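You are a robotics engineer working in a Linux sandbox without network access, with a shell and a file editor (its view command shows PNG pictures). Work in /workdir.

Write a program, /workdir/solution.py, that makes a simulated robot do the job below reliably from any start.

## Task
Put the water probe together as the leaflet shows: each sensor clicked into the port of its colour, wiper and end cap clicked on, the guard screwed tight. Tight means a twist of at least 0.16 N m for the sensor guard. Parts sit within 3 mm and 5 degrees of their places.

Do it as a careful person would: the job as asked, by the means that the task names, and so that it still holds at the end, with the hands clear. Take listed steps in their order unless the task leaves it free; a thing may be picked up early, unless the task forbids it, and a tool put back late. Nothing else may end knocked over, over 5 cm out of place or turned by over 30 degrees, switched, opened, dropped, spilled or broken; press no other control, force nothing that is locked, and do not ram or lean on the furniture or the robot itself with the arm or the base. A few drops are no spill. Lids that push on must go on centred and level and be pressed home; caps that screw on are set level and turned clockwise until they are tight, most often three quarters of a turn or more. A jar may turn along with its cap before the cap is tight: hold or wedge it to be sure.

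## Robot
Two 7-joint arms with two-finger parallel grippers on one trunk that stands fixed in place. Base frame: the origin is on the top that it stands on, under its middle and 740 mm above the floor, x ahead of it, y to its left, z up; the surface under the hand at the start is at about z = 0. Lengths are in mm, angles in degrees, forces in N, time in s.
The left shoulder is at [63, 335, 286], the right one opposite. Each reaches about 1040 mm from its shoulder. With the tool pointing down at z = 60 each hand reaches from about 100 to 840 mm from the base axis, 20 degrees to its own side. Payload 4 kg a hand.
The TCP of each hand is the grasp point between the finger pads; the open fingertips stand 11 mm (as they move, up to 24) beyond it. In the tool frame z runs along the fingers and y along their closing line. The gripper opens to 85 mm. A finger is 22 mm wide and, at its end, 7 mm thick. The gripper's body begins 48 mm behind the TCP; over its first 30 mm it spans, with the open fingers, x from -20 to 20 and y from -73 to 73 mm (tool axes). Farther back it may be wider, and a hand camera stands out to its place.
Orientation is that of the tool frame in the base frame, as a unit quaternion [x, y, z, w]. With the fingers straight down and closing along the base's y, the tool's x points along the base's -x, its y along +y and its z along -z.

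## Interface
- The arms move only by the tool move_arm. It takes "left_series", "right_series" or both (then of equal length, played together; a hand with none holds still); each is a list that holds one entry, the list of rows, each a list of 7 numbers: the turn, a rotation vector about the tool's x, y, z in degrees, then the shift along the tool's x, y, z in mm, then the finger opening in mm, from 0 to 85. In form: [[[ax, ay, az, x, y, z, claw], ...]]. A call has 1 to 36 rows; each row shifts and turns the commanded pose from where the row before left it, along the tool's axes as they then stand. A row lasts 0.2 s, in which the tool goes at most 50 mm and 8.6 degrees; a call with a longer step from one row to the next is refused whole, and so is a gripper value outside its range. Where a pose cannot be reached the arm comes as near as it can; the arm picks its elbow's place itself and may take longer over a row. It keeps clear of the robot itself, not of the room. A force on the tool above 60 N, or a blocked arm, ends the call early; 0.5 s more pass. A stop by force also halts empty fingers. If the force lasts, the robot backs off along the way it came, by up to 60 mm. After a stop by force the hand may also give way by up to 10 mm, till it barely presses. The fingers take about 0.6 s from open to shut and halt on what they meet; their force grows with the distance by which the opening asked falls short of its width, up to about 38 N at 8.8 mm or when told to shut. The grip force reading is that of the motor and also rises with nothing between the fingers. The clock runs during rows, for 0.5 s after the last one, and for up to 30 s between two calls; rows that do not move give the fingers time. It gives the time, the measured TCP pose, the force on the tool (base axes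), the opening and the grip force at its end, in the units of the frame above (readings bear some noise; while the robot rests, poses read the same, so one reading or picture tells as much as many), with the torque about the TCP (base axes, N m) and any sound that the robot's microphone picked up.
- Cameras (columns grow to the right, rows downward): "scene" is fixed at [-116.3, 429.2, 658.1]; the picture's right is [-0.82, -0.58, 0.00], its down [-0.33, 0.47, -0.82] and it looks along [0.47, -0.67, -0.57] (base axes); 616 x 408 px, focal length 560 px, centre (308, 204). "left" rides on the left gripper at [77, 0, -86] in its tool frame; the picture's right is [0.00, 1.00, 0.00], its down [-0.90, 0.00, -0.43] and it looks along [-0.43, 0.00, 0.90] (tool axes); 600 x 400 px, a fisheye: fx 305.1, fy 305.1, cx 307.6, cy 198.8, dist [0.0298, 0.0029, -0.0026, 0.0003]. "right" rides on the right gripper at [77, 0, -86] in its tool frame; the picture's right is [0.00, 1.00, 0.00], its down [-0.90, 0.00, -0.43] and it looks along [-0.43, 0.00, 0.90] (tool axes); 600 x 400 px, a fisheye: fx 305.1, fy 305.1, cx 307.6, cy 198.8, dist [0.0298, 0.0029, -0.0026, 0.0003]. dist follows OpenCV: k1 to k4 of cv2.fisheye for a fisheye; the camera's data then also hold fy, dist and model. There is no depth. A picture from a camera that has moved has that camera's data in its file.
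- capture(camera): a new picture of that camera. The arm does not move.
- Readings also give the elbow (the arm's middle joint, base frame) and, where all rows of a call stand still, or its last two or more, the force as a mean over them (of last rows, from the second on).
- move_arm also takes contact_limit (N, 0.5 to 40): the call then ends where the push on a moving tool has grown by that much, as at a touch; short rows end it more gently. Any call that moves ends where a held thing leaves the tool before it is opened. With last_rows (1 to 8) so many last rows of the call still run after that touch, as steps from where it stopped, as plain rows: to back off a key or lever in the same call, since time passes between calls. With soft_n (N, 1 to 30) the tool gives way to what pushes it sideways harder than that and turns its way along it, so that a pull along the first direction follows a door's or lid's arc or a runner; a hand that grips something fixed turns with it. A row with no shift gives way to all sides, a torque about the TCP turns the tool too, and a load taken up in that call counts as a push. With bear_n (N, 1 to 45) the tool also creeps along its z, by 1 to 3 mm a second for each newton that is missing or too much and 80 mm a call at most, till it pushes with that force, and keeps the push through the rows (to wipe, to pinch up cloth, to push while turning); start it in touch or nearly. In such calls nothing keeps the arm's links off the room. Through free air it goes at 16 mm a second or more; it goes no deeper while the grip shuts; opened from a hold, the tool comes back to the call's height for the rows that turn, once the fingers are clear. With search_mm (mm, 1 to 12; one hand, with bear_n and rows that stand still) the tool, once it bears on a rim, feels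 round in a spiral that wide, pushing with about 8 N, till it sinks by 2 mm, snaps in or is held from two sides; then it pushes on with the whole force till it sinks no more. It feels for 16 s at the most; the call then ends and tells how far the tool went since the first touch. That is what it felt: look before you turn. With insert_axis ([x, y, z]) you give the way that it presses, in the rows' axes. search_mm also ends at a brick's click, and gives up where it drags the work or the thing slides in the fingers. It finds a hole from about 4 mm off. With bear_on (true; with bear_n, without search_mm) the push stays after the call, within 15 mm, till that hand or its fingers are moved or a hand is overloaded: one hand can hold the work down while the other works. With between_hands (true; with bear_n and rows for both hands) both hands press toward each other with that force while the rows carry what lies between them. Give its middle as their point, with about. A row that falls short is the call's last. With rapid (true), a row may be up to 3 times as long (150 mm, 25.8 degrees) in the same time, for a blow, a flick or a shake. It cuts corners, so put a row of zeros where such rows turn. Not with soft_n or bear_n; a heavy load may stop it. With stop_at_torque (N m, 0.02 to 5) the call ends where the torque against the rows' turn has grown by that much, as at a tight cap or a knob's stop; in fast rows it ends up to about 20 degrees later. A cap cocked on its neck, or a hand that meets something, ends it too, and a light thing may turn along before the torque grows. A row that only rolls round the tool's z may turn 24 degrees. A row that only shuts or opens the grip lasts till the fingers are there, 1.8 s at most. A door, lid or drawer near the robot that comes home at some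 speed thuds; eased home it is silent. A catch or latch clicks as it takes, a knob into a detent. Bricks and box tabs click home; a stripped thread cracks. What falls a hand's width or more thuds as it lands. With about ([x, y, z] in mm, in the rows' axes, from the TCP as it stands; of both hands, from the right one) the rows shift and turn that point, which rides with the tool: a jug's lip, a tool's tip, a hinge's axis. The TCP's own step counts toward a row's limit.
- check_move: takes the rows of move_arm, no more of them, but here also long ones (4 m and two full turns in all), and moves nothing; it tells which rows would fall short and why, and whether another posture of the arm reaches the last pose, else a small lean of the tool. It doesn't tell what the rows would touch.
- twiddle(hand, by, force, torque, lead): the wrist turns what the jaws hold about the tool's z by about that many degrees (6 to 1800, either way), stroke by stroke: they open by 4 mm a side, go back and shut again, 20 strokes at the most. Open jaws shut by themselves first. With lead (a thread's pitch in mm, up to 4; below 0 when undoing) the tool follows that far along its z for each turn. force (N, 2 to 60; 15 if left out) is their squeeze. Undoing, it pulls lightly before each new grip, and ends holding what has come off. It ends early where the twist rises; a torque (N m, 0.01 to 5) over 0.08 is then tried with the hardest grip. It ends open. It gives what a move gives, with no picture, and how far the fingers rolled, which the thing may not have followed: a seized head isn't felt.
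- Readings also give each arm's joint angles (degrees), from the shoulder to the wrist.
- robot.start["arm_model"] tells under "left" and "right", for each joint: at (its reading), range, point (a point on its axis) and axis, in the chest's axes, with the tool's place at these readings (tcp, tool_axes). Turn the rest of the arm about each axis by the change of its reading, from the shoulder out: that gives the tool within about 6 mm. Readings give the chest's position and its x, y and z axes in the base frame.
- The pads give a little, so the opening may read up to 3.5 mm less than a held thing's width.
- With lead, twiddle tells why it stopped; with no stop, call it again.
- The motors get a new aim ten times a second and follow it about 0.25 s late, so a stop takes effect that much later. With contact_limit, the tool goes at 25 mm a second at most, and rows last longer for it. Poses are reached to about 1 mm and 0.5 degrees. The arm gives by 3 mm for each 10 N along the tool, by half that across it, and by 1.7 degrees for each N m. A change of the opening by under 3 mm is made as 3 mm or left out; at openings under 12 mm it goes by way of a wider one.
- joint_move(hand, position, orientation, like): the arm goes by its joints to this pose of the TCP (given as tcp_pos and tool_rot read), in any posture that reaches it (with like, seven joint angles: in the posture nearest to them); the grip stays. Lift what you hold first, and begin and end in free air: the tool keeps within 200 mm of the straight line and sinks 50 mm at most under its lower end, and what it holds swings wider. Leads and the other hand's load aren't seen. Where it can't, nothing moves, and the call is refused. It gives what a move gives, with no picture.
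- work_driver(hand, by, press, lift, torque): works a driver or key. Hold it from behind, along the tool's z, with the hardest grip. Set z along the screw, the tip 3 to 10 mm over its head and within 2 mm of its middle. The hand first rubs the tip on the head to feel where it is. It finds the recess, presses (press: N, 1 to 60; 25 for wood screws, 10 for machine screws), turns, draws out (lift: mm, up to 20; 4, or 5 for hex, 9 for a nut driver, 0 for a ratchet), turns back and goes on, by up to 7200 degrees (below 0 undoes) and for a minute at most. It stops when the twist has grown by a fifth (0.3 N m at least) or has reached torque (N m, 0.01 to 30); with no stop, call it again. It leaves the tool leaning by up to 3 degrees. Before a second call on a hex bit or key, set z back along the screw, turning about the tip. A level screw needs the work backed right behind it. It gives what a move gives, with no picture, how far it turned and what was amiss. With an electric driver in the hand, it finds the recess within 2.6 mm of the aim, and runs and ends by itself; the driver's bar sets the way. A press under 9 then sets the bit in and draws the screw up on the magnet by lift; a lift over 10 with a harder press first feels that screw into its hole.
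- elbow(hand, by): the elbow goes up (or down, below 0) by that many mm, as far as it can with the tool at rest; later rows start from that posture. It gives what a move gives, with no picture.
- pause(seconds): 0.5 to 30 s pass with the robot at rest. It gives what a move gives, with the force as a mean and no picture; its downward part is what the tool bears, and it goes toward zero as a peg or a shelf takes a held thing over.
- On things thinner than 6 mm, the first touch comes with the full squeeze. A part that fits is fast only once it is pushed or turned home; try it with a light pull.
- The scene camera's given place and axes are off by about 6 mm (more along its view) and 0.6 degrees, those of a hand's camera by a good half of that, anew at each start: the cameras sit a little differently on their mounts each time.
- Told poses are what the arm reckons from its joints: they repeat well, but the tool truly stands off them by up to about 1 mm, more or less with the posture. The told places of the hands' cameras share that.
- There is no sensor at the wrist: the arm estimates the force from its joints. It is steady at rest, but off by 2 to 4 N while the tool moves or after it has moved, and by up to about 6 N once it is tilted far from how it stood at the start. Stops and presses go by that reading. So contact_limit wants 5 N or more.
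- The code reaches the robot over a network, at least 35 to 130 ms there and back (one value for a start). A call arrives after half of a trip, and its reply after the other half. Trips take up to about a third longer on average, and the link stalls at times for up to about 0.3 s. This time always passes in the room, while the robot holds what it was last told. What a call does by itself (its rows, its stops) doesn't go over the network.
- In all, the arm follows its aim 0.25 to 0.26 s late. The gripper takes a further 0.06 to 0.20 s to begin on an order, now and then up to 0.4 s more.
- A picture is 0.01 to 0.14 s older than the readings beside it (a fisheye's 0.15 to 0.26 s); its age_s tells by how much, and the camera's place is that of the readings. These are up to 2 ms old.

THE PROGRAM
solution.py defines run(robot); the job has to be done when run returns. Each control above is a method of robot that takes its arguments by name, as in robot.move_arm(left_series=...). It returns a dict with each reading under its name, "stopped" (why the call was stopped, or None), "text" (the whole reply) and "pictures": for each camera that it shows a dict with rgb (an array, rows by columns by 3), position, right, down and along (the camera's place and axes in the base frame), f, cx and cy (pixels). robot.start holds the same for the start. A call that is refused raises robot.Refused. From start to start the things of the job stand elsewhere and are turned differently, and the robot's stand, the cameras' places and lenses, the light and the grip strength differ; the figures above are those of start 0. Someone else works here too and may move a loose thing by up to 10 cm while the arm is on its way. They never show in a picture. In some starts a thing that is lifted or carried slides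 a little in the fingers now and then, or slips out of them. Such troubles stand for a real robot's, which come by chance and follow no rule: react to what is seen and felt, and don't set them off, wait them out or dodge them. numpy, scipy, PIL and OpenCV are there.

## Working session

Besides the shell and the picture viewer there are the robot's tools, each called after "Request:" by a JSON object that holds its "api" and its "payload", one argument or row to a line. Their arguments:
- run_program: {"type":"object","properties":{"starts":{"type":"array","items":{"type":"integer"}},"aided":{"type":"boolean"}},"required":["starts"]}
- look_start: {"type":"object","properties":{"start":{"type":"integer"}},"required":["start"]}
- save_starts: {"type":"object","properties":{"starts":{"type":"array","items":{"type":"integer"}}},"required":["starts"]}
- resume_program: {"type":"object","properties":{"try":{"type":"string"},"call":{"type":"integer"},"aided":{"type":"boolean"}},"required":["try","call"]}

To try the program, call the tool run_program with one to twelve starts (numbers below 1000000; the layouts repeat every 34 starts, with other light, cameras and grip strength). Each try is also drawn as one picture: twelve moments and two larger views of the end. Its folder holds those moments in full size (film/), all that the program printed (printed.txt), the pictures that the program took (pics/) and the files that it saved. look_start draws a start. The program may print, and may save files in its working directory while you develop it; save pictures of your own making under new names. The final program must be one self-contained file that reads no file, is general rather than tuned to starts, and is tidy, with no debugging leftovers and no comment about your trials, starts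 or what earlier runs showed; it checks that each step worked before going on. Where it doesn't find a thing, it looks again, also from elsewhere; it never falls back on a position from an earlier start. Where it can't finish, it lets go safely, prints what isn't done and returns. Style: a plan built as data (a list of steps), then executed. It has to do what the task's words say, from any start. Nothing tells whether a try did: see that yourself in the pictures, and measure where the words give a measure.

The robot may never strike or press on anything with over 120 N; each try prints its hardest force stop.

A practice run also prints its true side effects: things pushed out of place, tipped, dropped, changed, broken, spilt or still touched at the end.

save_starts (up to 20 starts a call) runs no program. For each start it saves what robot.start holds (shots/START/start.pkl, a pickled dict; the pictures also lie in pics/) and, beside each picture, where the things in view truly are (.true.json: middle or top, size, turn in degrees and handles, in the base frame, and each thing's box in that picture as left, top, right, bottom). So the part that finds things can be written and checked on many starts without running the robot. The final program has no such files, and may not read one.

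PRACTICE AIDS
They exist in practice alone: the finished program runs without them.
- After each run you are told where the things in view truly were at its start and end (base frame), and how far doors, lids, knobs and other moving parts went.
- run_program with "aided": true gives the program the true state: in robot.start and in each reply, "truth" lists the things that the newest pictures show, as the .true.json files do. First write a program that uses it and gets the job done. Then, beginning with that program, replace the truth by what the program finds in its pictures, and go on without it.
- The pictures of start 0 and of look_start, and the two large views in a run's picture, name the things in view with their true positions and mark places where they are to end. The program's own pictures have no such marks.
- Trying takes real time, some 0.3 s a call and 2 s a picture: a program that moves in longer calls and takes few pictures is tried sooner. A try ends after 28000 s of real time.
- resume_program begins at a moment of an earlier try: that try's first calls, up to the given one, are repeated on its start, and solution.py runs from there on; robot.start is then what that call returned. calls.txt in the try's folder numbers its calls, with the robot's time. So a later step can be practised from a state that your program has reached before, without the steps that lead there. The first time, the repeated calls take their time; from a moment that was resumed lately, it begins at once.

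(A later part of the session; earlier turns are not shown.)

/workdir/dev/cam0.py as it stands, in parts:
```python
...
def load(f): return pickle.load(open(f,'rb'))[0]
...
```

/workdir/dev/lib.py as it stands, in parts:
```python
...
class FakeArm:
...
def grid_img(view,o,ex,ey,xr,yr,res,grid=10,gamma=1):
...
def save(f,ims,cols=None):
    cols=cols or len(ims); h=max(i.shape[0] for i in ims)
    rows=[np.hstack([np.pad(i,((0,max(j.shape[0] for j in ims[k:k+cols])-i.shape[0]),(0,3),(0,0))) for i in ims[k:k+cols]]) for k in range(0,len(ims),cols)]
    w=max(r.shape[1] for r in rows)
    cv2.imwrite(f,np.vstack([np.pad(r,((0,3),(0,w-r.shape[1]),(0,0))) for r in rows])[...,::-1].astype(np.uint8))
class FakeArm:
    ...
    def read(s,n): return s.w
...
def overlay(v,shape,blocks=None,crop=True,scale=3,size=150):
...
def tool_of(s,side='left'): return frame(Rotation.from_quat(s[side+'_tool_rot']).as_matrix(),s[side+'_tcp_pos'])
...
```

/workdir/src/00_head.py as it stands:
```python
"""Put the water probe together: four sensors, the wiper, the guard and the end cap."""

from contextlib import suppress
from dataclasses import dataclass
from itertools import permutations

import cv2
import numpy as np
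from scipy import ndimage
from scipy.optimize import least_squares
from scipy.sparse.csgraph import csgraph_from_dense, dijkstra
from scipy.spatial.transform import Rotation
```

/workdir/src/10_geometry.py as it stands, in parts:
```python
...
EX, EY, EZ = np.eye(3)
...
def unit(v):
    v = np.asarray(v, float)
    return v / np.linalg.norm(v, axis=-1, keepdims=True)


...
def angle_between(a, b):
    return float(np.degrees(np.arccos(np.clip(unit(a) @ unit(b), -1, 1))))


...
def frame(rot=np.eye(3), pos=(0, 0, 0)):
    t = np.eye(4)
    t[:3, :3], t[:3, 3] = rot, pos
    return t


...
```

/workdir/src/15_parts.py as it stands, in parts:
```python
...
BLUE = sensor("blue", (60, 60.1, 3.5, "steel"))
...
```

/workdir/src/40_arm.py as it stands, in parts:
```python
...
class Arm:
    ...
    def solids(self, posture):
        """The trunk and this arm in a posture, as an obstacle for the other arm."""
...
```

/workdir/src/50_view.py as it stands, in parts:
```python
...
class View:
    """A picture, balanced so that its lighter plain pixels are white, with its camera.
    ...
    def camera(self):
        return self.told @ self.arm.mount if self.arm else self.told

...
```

```bash
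cd /workdir; awk '/STEP click in the blue/{c++} c==1' runs/027_start3/log.txt | cut -c1-230 | grep -v '^  view' | head -70
```

```text
>> STEP click in the blue sensor [cpu 82]
  #72 148s l move_  p[ 283.7 -183.   201.7] z[-0.0, 0.0, -1.0] F[-1.1  0.  -0.7] w85.2 g0.0 q[69 39  6 70 -4 71 27]   
  #73 150s l joint  p[229.9  -8.  147.5] z[-0.19, 0.05, -0.98] F[-0.4  0.6  0.7] w85.2 g0.0 q[ 61  27   6 106 -12  57  38] dq 2  
  #75 154s l joint  p[221.2 -16.4 163. ] z[0.02, 0.04, -1.0] F[ 0.3  0.9 -0.4] w85.2 g0.0 q[ 38  27 -40 108  23  55  88] dq 0  
  #76 156s l joint  p[214.5 -22.3 149. ] z[0.05, -0.1, -0.99] F[1.  0.5 1.3] w85.2 g0.2 q[ 18  39 -72 117  50  54 122] dq 0  
>> fit42 rest blue sensor s=0.50 c[212.  -21.5  45.2] tilt 2.4 head 116.5 foot moved [ 1.4 -2.8  1.6] err [ 0.  -1.5  5.2] T0/-90 v[24, 25]
>> grip right 34.83 lean 0.0 0.0 [-4.  0. 14.] [cpu 87]
  #78 163s l joint  p[341.4 273.3 271.7] z[0.06, 0.38, -0.92] F[-0.1 -1.3  0.2] w85.2 g0.1 q[  0   8 -37 112  25  75 129] dq 1  
  #79 165s l joint  p[200.1 370.  399.6] z[0.0, -0.0, -1.0] F[0.4 0.4 0.5] w85.2 g0.0 q[-14 -23   1 107   0  97 136] dq 2  
  #80 168s r joint  p[ 293.3 -193.4  222.5] z[-0.22, 0.15, -0.96] F[-0.5  0.   0.2] w85.2 g0.3 q[-107  -22 -102  116  -30   76   46] dq 2  
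>> fit43 probe  s=0.49 c[ 271.6 -170.8   83. ] tilt 0.0 head -1.3 foot moved [ 0.4 -0.8  0.1] err [-0.4 -0.8 -0.5] T0/-90 v[26]
  #82 169s r move_  p[ 293.5 -193.6  222.7] z[-0.22, 0.15, -0.96] F[-0.5 -0.1  0.2] w26.0 g0.0 q[-107  -22 -102  116  -30   76   46]   
  #83 171s r joint  p[210.9 -13.2 133.8] z[0.02, -0.04, -1.0] F[ 0.9 -0.2 -0.1] w26.0 g0.0 q[ -78  -30 -125  116  -29   50   43] dq 3  
>> fit44 rest blue sensor s=0.50 c[211.7 -21.7  47.1] tilt 1.8 head 103.4 foot moved [-0.7 -0.   1.8] err [-0.3 -1.7  7.1] T0/-90 v[27]
  #85 174s r move_ {'contact_limit': 6} p[212.9 -16.8 103.5] z[0.01, -0.03, -1.0] F[-0.9  0.8  0.9] w26.0 g0.1 q[ -82  -33 -129  119  -34   45   49]   
>> fit45 rest blue sensor s=0.50 c[212.3 -20.   46.6] tilt 0.9 head 96.0 foot moved [ 0.5  2.2 -0.5] err [0.3 0.  6.6] T0/-90 v[28]
  #87 175s r move_ {'contact_limit': 6} p[212.9 -15.7  79.7] z[-0.0, -0.02, -1.0] F[-0.3  0.1  1.2] w26.0 g0.0 q[ -85  -35 -132  121  -39   42   53]   
  #88 176s r move_  p[212.9 -15.7  79.9] z[-0.0, -0.02, -1.0] F[-0.3  0.2  1.5] w12.3 g32.0 q[ -85  -35 -132  121  -39   42   53]   
  #89 178s r move_  p[212.6 -15.7 124.8] z[-0.01, -0.02, -1.0] F[-0.3 -0.7 -1.2] w12.3 g31.3 q[ -81  -30 -127  118  -31   49   47]   
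  #90 179s r joint  p[242.5 -36.1 150.1] z[-0.02, 0.01, -1.0] F[-0.3  0.9 -0.7] w12.3 g31.6 q[ -86  -25 -126  117  -28   51   48] dq 3  
  #91 181s r joint  p[ 285.1 -154.5  214.3] z[-0.0, -0.01, -1.0] F[-0.6  1.3  1. ] w12.3 g32.2 q[ -94   -9 -122  120   -8   56   65] dq 6  
>> fit46 held blue sensor s=0.37 c[ 285.  -157.7  181.2] tilt 1.0 head -90.0 foot moved [0.1 1.3 0. ] err [-0.   0.3  7.2] T1/-76 v[29]
>> fit47 held blue sensor s=0.44 c[ 284.9 -157.9  181.7] tilt 4.7 head -99.0 foot moved [0.3 3.  0.6] err [-0.1  0.1  7.7] T1/-76 v[29]
>> fit48 probe  s=0.41 c[ 272.7 -172.    83. ] tilt 0.0 head -0.8 foot moved [ 1.1 -1.1  0.1] err [ 0.7 -2.  -0.5] T0/-90 v[29]
  #93 184s r move_ {'contact_limit': 6} p[ 285.5 -153.2  157.2] z[-0.01, -0.08, -1.0] F[-0.9  1.4  0.7] w12.3 g31.3 q[ -99  -20 -125  123  -16   49   72]   
>> fit49 held blue sensor s=0.46 c[ 284.6 -159.   125.1] tilt 0.5 head -51.9 foot moved [-0.5  0.   0.1] err [-0.4  1.   7.1] T4/-76 v[30]
>> fit50 held blue sensor s=0.46 c[ 284.6 -157.9  126.6] tilt 0.5 head 34.9 foot moved [-0.5  0.7  1.6] err [-0.4  2.1  8.6] T4/-76 v[30]
>> fit51 probe  s=0.39 c[ 271.3 -171.9   82.9] tilt 0.0 head -0.5 foot moved [-1.4  0.1 -0.1] err [-0.7 -1.9 -0.6] T0/-90 v[30]
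  #95 186s r move_ {'contact_limit': 6} p[ 285.7 -152.8  152.1] z[-0.01, -0.09, -1.0] F[-0.3  0.4  0.3] w12.3 g31.9 q[ -98  -20 -125  124  -16   48   72]  stopped in row 3 (right hand): the force on the tool changed by as much as 
  #96 187s r move_ {'contact_limit': 6} p[ 285.6 -152.9  152.1] z[-0.01, -0.09, -1.0] F[-0.3  0.7  0.3] w12.3 g31.9 q[ -98  -20 -125  124  -17   48   72]  stopped in row 1 (right hand): the force on the tool changed by as much as 
  #97 188s r move_ {'contact_limit': 6} p[ 285.6 -153.   152.1] z[-0.01, -0.09, -1.0] F[-0.2  0.8  0.8] w12.3 g32.0 q[ -98  -20 -125  124  -17   48   72]  stopped in row 1 (right hand): the force on the tool changed by as much as 
  #98 189s r move_ {'contact_limit': 6} p[ 285.7 -153.1  152.1] z[-0.01, -0.09, -1.0] F[0.  0.7 0.7] w12.3 g32.1 q[ -98  -21 -125  124  -17   48   72]  stopped in row 2 (right hand): the force on the tool changed by as much as was
>> lowered (0, 0) True 19.05 foot off [0.8 0.1] TRUE [285.0, -160.0, 113.0] tilt 4 yaw -76.0 [cpu 88]
  #99 189s r move_  p[ 285.5 -153.   159.2] z[-0.01, -0.09, -1.0] F[ 0.2  0.  -1.3] w12.3 g31.3 q[ -97  -20 -124  123  -16   50   71]   
>> fit52 held blue sensor s=0.45 c[ 284.9 -159.3  127.5] tilt 0.1 head -18.5 foot moved [-0.1 -0.3  0.4] err [-0.1  0.7  7.5] T4/-76 v[31]
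>> fit53 held blue sensor s=0.45 c[ 284.8 -156.7  131.1] tilt 1.9 head 84.0 foot moved [-0.2  1.3  4. ] err [-0.2  3.3 11.1] T4/-76 v[31]
>> fit54 probe  s=0.40 c[ 271.6 -172.3   83. ] tilt 0.0 head -0.7 foot moved [ 0.3 -0.4  0.1] err [-0.4 -2.3 -0.5] T0/-90 v[31]
  #101 191s r move_ {'contact_limit': 6} p[ 285.3 -155.   152.2] z[-0.01, -0.09, -1.0] F[0.3 0.6 1.3] w12.3 g31.7 q[ -98  -20 -124  124  -17   48   72]  stopped in row 3 (right hand): the force on the tool changed by as much as wa
  #102 192s r move_ {'contact_limit': 6} p[ 285.4 -154.6  152.2] z[-0.01, -0.09, -1.0] F[0.4 0.  1.2] w12.3 g31.5 q[ -98  -20 -124  124  -17   48   73]  stopped in row 2 (right hand): the force on the tool changed by as much as wa
>> lowered (2, 0) True 19.49 foot off [0.3 0.8] TRUE [285.0, -162.0, 113.0] tilt 4 yaw -76.0 [cpu 89]
  #103 193s r move_  p[ 284.9 -154.6  159.5] z[-0.01, -0.09, -1.0] F[ 0.6  1.1 -0.5] w12.3 g31.2 q[ -97  -20 -123  123  -16   50   72]   
>> fit55 held blue sensor s=0.43 c[ 284.1 -160.7  127.6] tilt 0.6 head 2.4 foot moved [-0.3  0.2 -0.2] err [-0.9  1.3  7.6] T4/-76 v[32]
>> fit56 held blue sensor s=0.44 c[ 284.  -157.6  131.9] tilt 2.5 head 76.2 foot moved [-0.5  2.   4.1] err [-1.   4.4 11.9] T4/-76 v[32]
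>> fit57 probe  s=0.39 c[ 271.2 -172.    82.9] tilt 0.0 head -0.7 foot moved [-0.4  0.3 -0.1] err [-0.8 -2.  -0.6] T0/-90 v[32]
  #105 194s r move_ {'contact_limit': 6} p[ 285.7 -152.2  152.1] z[-0.0, -0.09, -1.0] F[-0.6 -0.2  1. ] w12.3 g31.4 q[ -98  -21 -124  124  -17   48   72]  stopped in row 3 (right hand): the force on the tool changed by as much as 
  #106 195s r move_ {'contact_limit': 6} p[ 285.5 -152.1  152. ] z[-0.0, -0.09, -1.0] F[-0.9 -0.2  0.9] w12.3 g31.8 q[ -97  -21 -124  124  -17   48   72]  stopped in row 1 (right hand): the force on the tool changed by as much as 
  #107 196s r move_ {'contact_limit': 6} p[ 284.9 -151.8  152. ] z[-0.0, -0.1, -1.0] F[-1.5  0.4  0.6] w12.3 g31.1 q[ -97  -21 -124  124  -17   48   72]  stopped in row 1 (right hand): the force on the tool changed by as much as w
  #108 198s r move_ {'contact_limit': 6} p[ 285.  -151.8  152. ] z[-0.0, -0.1, -1.0] F[-0.9  0.   0.2] w12.3 g31.7 q[ -97  -21 -123  124  -17   48   72]  stopped in row 2 (right hand): the force on the tool changed by as much as w
>> lowered (-2, 0) True 19.22 foot off [ 0.2 -0.9] TRUE [285.0, -160.0, 113.0] tilt 6 yaw -77.0 [cpu 89]
  #109 198s r move_  p[ 284.9 -151.9  159.2] z[-0.0, -0.1, -1.0] F[-0.4 -0.1 -1.5] w12.3 g32.3 q[ -96  -20 -122  123  -16   50   71]   
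>> fit58 held blue sensor s=0.40 c[ 284.2 -158.7  127.3] tilt 1.4 head 67.8 foot moved [-0.3 -1.  -0. ] err [-0.8  1.3  7.3] T6/-77 v[33]
>> fit59 held blue sensor s=0.41 c[ 284.1 -156.7  130.1] tilt 3.5 head 82.6 foot moved [-0.4 -0.1  2.8] err [-0.9  3.3 10.1] T6/-77 v[33]
>> fit60 probe  s=0.39 c[ 271.6 -172.2   82.9] tilt 0.0 head -0.5 foot moved [ 0.4 -0.2  0. ] err [-0.4 -2.2 -0.6] T0/-90 v[33]
  #111 200s r move_ {'contact_limit': 6} p[ 286.1 -153.1  152.2] z[0.0, -0.08, -1.0] F[0.  0.7 0.8] w12.3 g31.4 q[ -97  -20 -123  124  -18   48   73]  stopped in row 3 (right hand): the force on the tool changed by as much as was 
  #112 201s r move_ {'contact_limit': 6} p[ 286.3 -153.3  152.3] z[0.0, -0.07, -1.0] F[0.  1.3 0.8] w12.3 g31.7 q[ -97  -20 -123  125  -18   47   74]  stopped in row 1 (right hand): the force on the tool changed by as much as was 
  #113 202s r move_ {'contact_limit': 6} p[ 286.4 -153.4  152.2] z[0.0, -0.07, -1.0] F[-0.7  1.7  0.2] w12.3 g31.4 q[ -97  -20 -123  125  -18   47   74]  stopped in row 1 (right hand): the force on the tool changed by as much as w
  #114 203s r move_ {'contact_limit': 6} p[ 286.4 -153.2  152.2] z[0.0, -0.08, -1.0] F[0.1 0.8 0.5] w12.3 g31.9 q[ -97  -20 -123  124  -18   47   74]  stopped in row 2 (right hand): the force on the tool changed by as much as was 
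>> lowered (0, 2) True 19.24 foot off [-0.7  0.2] TRUE [286.0, -160.0, 113.0] tilt 5 yaw -77.0 [cpu 89]
  #115 204s r move_  p[ 286.2 -153.4  159.4] z[0.01, -0.07, -1.0] F[-0.2  0.  -0.4] w12.3 g31.5 q[ -96  -19 -122  124  -17   49   72]   
>> fit61 held blue sensor s=0.41 c[ 285.9 -159.4  127.2] tilt 0.5 head 47.8 foot moved [ 0.1 -0.1 -0.2] err [-0.1  0.6  7.2] T5/-77 v[34]
>> fit62 held blue sensor s=0.41 c[ 285.9 -158.3  128.7] tilt 1.3 head 73.2 foot moved [0.  0.5 1.4] err [-0.1  1.7  8.7] T5/-77 v[34]
>> fit63 probe  s=0.40 c[ 271.7 -172.1   82.9] tilt 0.0 head -0.5 foot moved [0.  0.1 0. ] err [-0.3 -2.1 -0.6] T0/-90 v[34]
  #117 205s r move_ {'contact_limit': 6} p[ 283.8 -152.9  152. ] z[0.01, -0.07, -1.0] F[-0.2  0.2  1. ] w12.3 g31.9 q[ -96  -20 -122  125  -18   47   73]  stopped in row 3 (right hand): the force on the tool changed by as much as 
  #118 206s r move_ {'contact_limit': 6} p[ 283.8 -153.   152. ] z[0.01, -0.07, -1.0] F[0.1 0.5 0.9] w12.3 g31.7 q[ -96  -20 -122  125  -18   47   73]  stopped in row 1 (right hand): the force on the tool changed by as much as was
  #119 207s r move_ {'contact_limit': 6} p[ 283.7 -153.   152. ] z[0.01, -0.07, -1.0] F[0.3 0.6 6.1] w12.3 g31.9 q[ -96  -20 -122  125  -18   46   73]   
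  #120 208s r move_ {'contact_limit': 6} p[ 283.7 -153.   152. ] z[0.01, -0.07, -1.0] F[0.3 0.  1. ] w12.3 g32.8 q[ -96  -20 -122  125  -18   47   73]  stopped in row 2 (right hand): the force on the tool changed by as much as was
>> lowered (0, -2) True 18.81 foot off [1.1 0.4] TRUE [284.0, -160.0, 113.0] tilt 4 yaw -77.0 [cpu 89]
  #121 209s r move_  p[ 283.2 -154.6  158.9] z[0.01, -0.07, -1.0] F[ 0.6  1.3 -0.1] w12.3 g31.6 q[ -95  -19 -121  125  -16   48   72]   
>> fit64 held blue sensor s=0.45 c[ 282.9 -160.7  126.9] tilt 0.3 head 76.8 foot moved [-0.2 -0.2  0.2] err [-0.1  1.3  6.9] T4/-77 v[35]
>> fit65 held blue sensor s=0.45 c[ 282.8 -159.1  129.1] tilt 1.6 head 88.2 foot moved [-0.3  0.7  2.4] err [-0.2  2.9  9.1] T4/-77 v[35]
```

```bash
cd /workdir; cat >> dev/lib.py <<'E'
def lv(run,n):
    p,t,s,side,mount=pickle.load(open(f'/workdir/runs/{run}/v{n:03d}.pkl','rb'))
    p=dict(p); p['rgb']=cv2.imdecode(p['rgb'],1)
    v=View(p,FakeArm(s[side+'_gripper_width'],mount)); v.truth={x['name']:x for x in (t or [])}; v.state=s; v.side=side; v.tool=tool_of(s,side); v.number=n
    return v
def fits_of(run):
    out=[]
    with open(f'/workdir/runs/{run}/fits.pkl','rb') as f:
        while True:
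            try: out.append(pickle.load(f))
            except EOFError: break
    return {r[0]:r for r in out}
def plain(v,scale=1):
    im=np.clip(v.rgb**.7*190,0,255).astype(np.uint8)
    return cv2.resize(im,None,fx=scale,fy=scale,interpolation=cv2.INTER_CUBIC)
E
cat > dev/s1.py <<'E'
exec(open('dev/lib.py').read())
run='027_start3'; F=fits_of(run); ims=[]
for n in (42,44,45,46,49):
    r=F[n]
    for k in r[6][:1]:
        v=lv(run,k); T=v.truth['blue sensor']; print(T)
        ims.append((overlay(v,BLUE.solids(r[4]),scale=5,size=190),overlay(v,BLUE.solids(frame(pos=np.array(T['centre'])-30*EZ)),scale=5,size=190)))
save('pics/a.png',[i[0] for i in ims]+[i[1] for i in ims],5)
E
python dev/s1.py
```

```text
{'name': 'blue sensor', 'centre': [212.0, -20.0, 40.0], 'size': [12.0, 12.0, 60.0], 'yaw': -90.0, 'tilt': 0, 'foot_top_z': [10.0, 70.0]}
{'name': 'blue sensor', 'centre': [212.0, -20.0, 40.0], 'size': [12.0, 12.0, 60.0], 'yaw': -90.0, 'tilt': 0, 'foot_top_z': [10.0, 70.0]}
{'name': 'blue sensor', 'centre': [212.0, -20.0, 40.0], 'size': [12.0, 12.0, 60.0], 'yaw': -90.0, 'tilt': 0, 'foot_top_z': [10.0, 70.0]}
{'name': 'blue sensor', 'centre': [285.0, -158.0, 174.0], 'size': [12.0, 12.0, 60.0], 'yaw': -76.0, 'tilt': 1, 'foot_top_z': [144.0, 204.0]}
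{'name': 'blue sensor', 'centre': [285.0, -160.0, 118.0], 'size': [12.0, 12.0, 60.0], 'yaw': -76.0, 'tilt': 4, 'foot_top_z': [87.0, 148.0]}
```

View /workdir/pics/a.png

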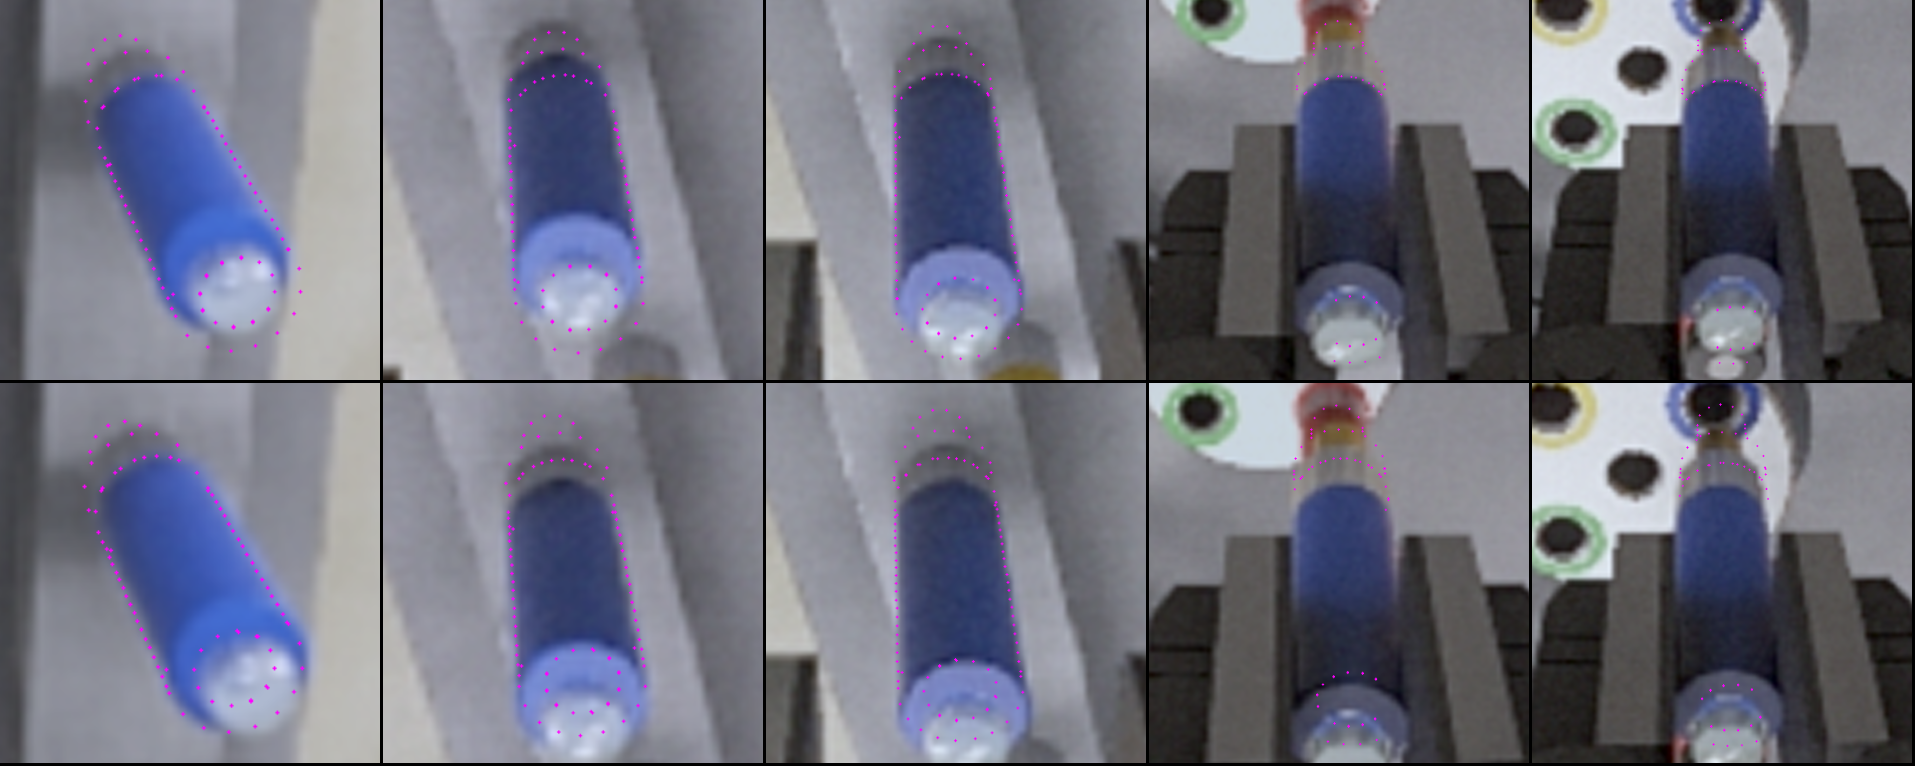

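```bash
cd /workdir; cat > dev/s2.py <<'E'
exec(open('dev/lib.py').read())
import glob,os
cands={c:[] for c in ('red','blue','green','yellow')}
for run in sorted(glob.glob('runs/02[67]_*')):
    r=os.path.basename(run)
    for f in sorted(glob.glob(run+'/v*.pkl')):
        p,t,s,side,mount=pickle.load(open(f,'rb'))
        if mount is None: continue
        cam=np.array(p['position']); al=np.array(p['along'])
        for x in t or []:
            c=x['name'].split()[0]
            if c in cands and x['tilt']==0:
                d=np.array(x['centre'])-cam; dist=np.linalg.norm(d)
                if angle_between(d,al)>45: continue
                cands[c].append((np.hypot(*d[:2])/dist/dist*100,r,int(f[-7:-4]),x['centre'][2]))
pickle.dump(cands,open('dev/cands.pkl','wb'))
rows=[]
for c in cands:
    L=sorted(cands[c],reverse=True); print(c,[(round(a,2),b,n,z) for a,b,n,z in L[:8]])
    L=[l for l in L if l[3]<50][:4]+[l for l in L if l[3]>50][:4]
    for _,r,n,z in L:
        v=lv(r,n); T=v.truth[c+' sensor']; o=np.array([*T['centre'][:2],T['foot_top_z'][0]])
        d=unit((v.camera[:3,3]-o)*(1,1,0))
        v.picture['rgb']=plain(v)
        rows.append(grid_img(v,o+6*d,np.cross(EZ,d),-EZ,(-12,12),(-80,4),0.1,10))
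save('pics/a.png',rows[:16],8); save('pics/b.png',rows[16:],8)
E
python dev/s2.py
```

```text
red [(np.float64(1.1), '027_start2', 76, 104.0), (np.float64(0.98), '027_start7', 89, 104.0), (np.float64(0.77), '026_start1', 52, 104.0), (np.float64(0.66), '027_start7', 109, 104.0), (np.float64(0.58), '027_start2', 38, 104.0), (np.float64(0.58), '027_start2', 42, 104.0), (np.float64(0.57), '027_start2', 40, 104.0), (np.float64(0.57), '027_start2', 39, 104.0)]
blue [(np.float64(0.94), '026_start1', 52, 101.0), (np.float64(0.86), '027_start2', 76, 101.0), (np.float64(0.79), '027_start7', 89, 101.0), (np.float64(0.58), '027_start12', 40, 120.0), (np.float64(0.58), '027_start12', 39, 120.0), (np.float64(0.58), '027_start12', 38, 120.0), (np.float64(0.57), '027_start12', 33, 120.0), (np.float64(0.57), '027_start12', 35, 120.0)]
green [(np.float64(1.02), '027_start2', 76, 105.0), (np.float64(0.91), '027_start7', 89, 105.0), (np.float64(0.77), '026_start1', 52, 105.0), (np.float64(0.71), '027_start2', 59, 184.0), (np.float64(0.62), '026_start1', 37, 128.0), (np.float64(0.61), '026_start1', 36, 185.0), (np.float64(0.6), '027_start2', 58, 44.0), (np.float64(0.6), '027_start2', 35, 44.0)]
yellow [(np.float64(0.94), '026_start1', 52, 105.0), (np.float64(0.82), '027_start2', 76, 105.0), (np.float64(0.76), '027_start7', 89, 105.0), (np.float64(0.59), '027_start7', 88, 105.0), (np.float64(0.54), '026_start1', 28, 44.0), (np.float64(0.54), '027_start2', 28, 44.0), (np.float64(0.53), '027_start7', 84, 105.0), (np.float64(0.53), '027_start7', 80, 186.0)]
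```

View /workdir/pics/a.png

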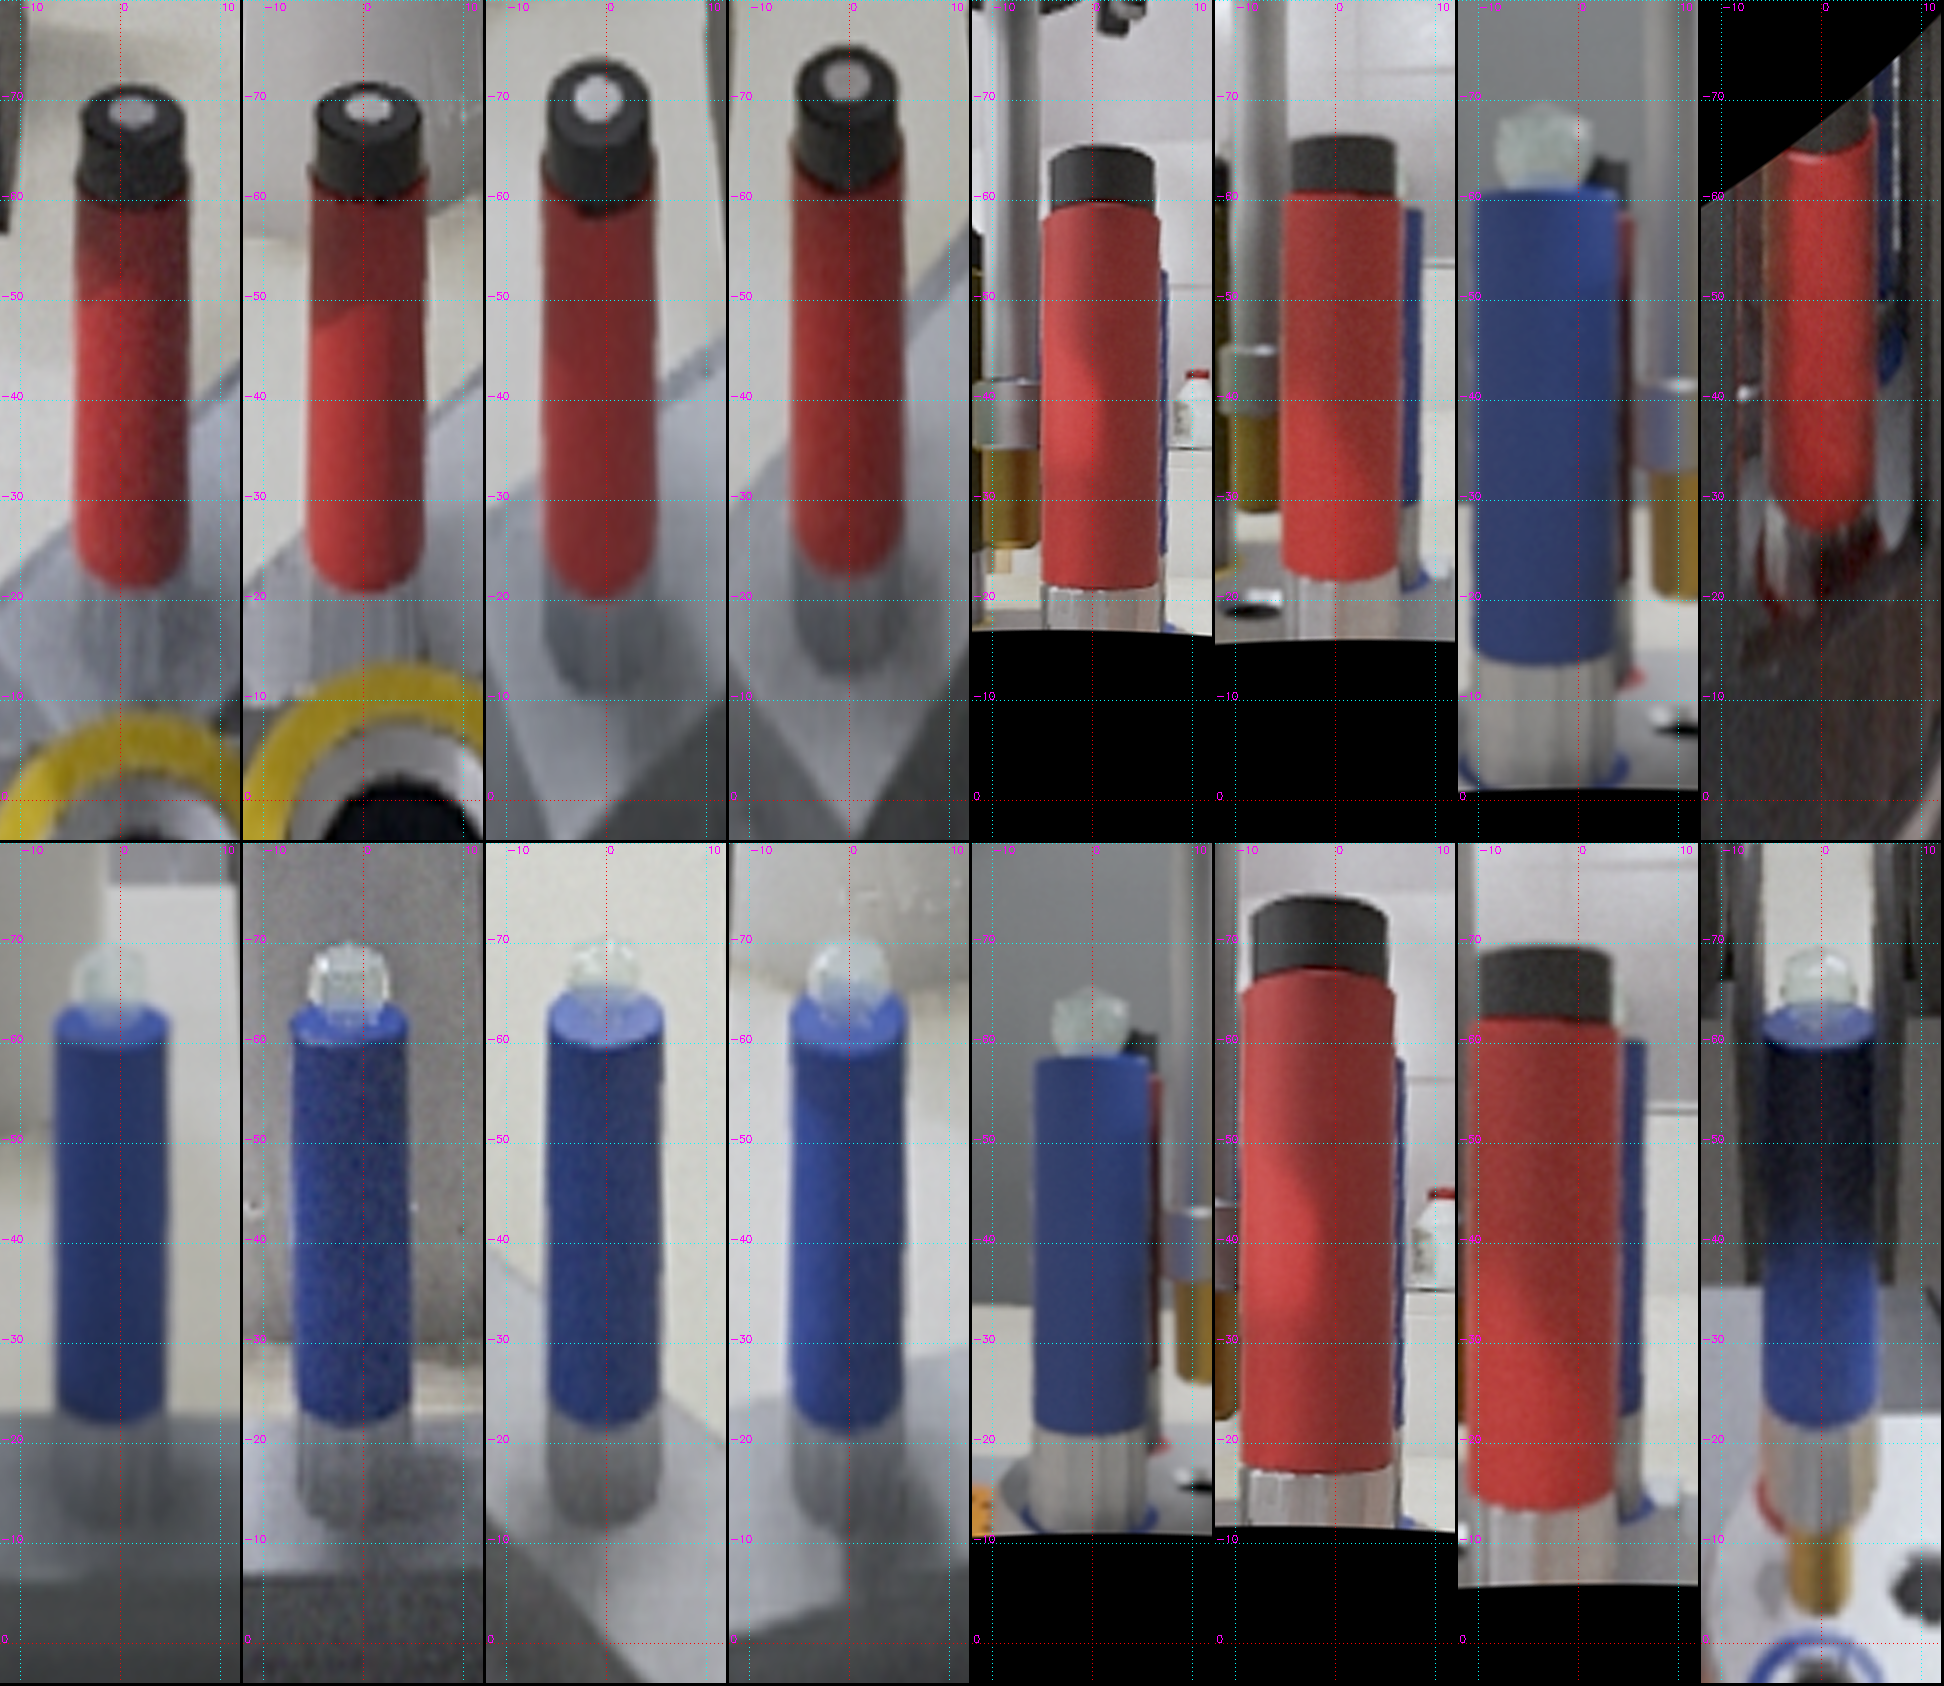

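```bash
cd /workdir; python -c "
import cv2
i=cv2.imread('pics/b.png'); cv2.imwrite('pics/b.png',cv2.resize(i,None,fx=.7,fy=.7,interpolation=cv2.INTER_AREA))"
```

```text
(no output)
```

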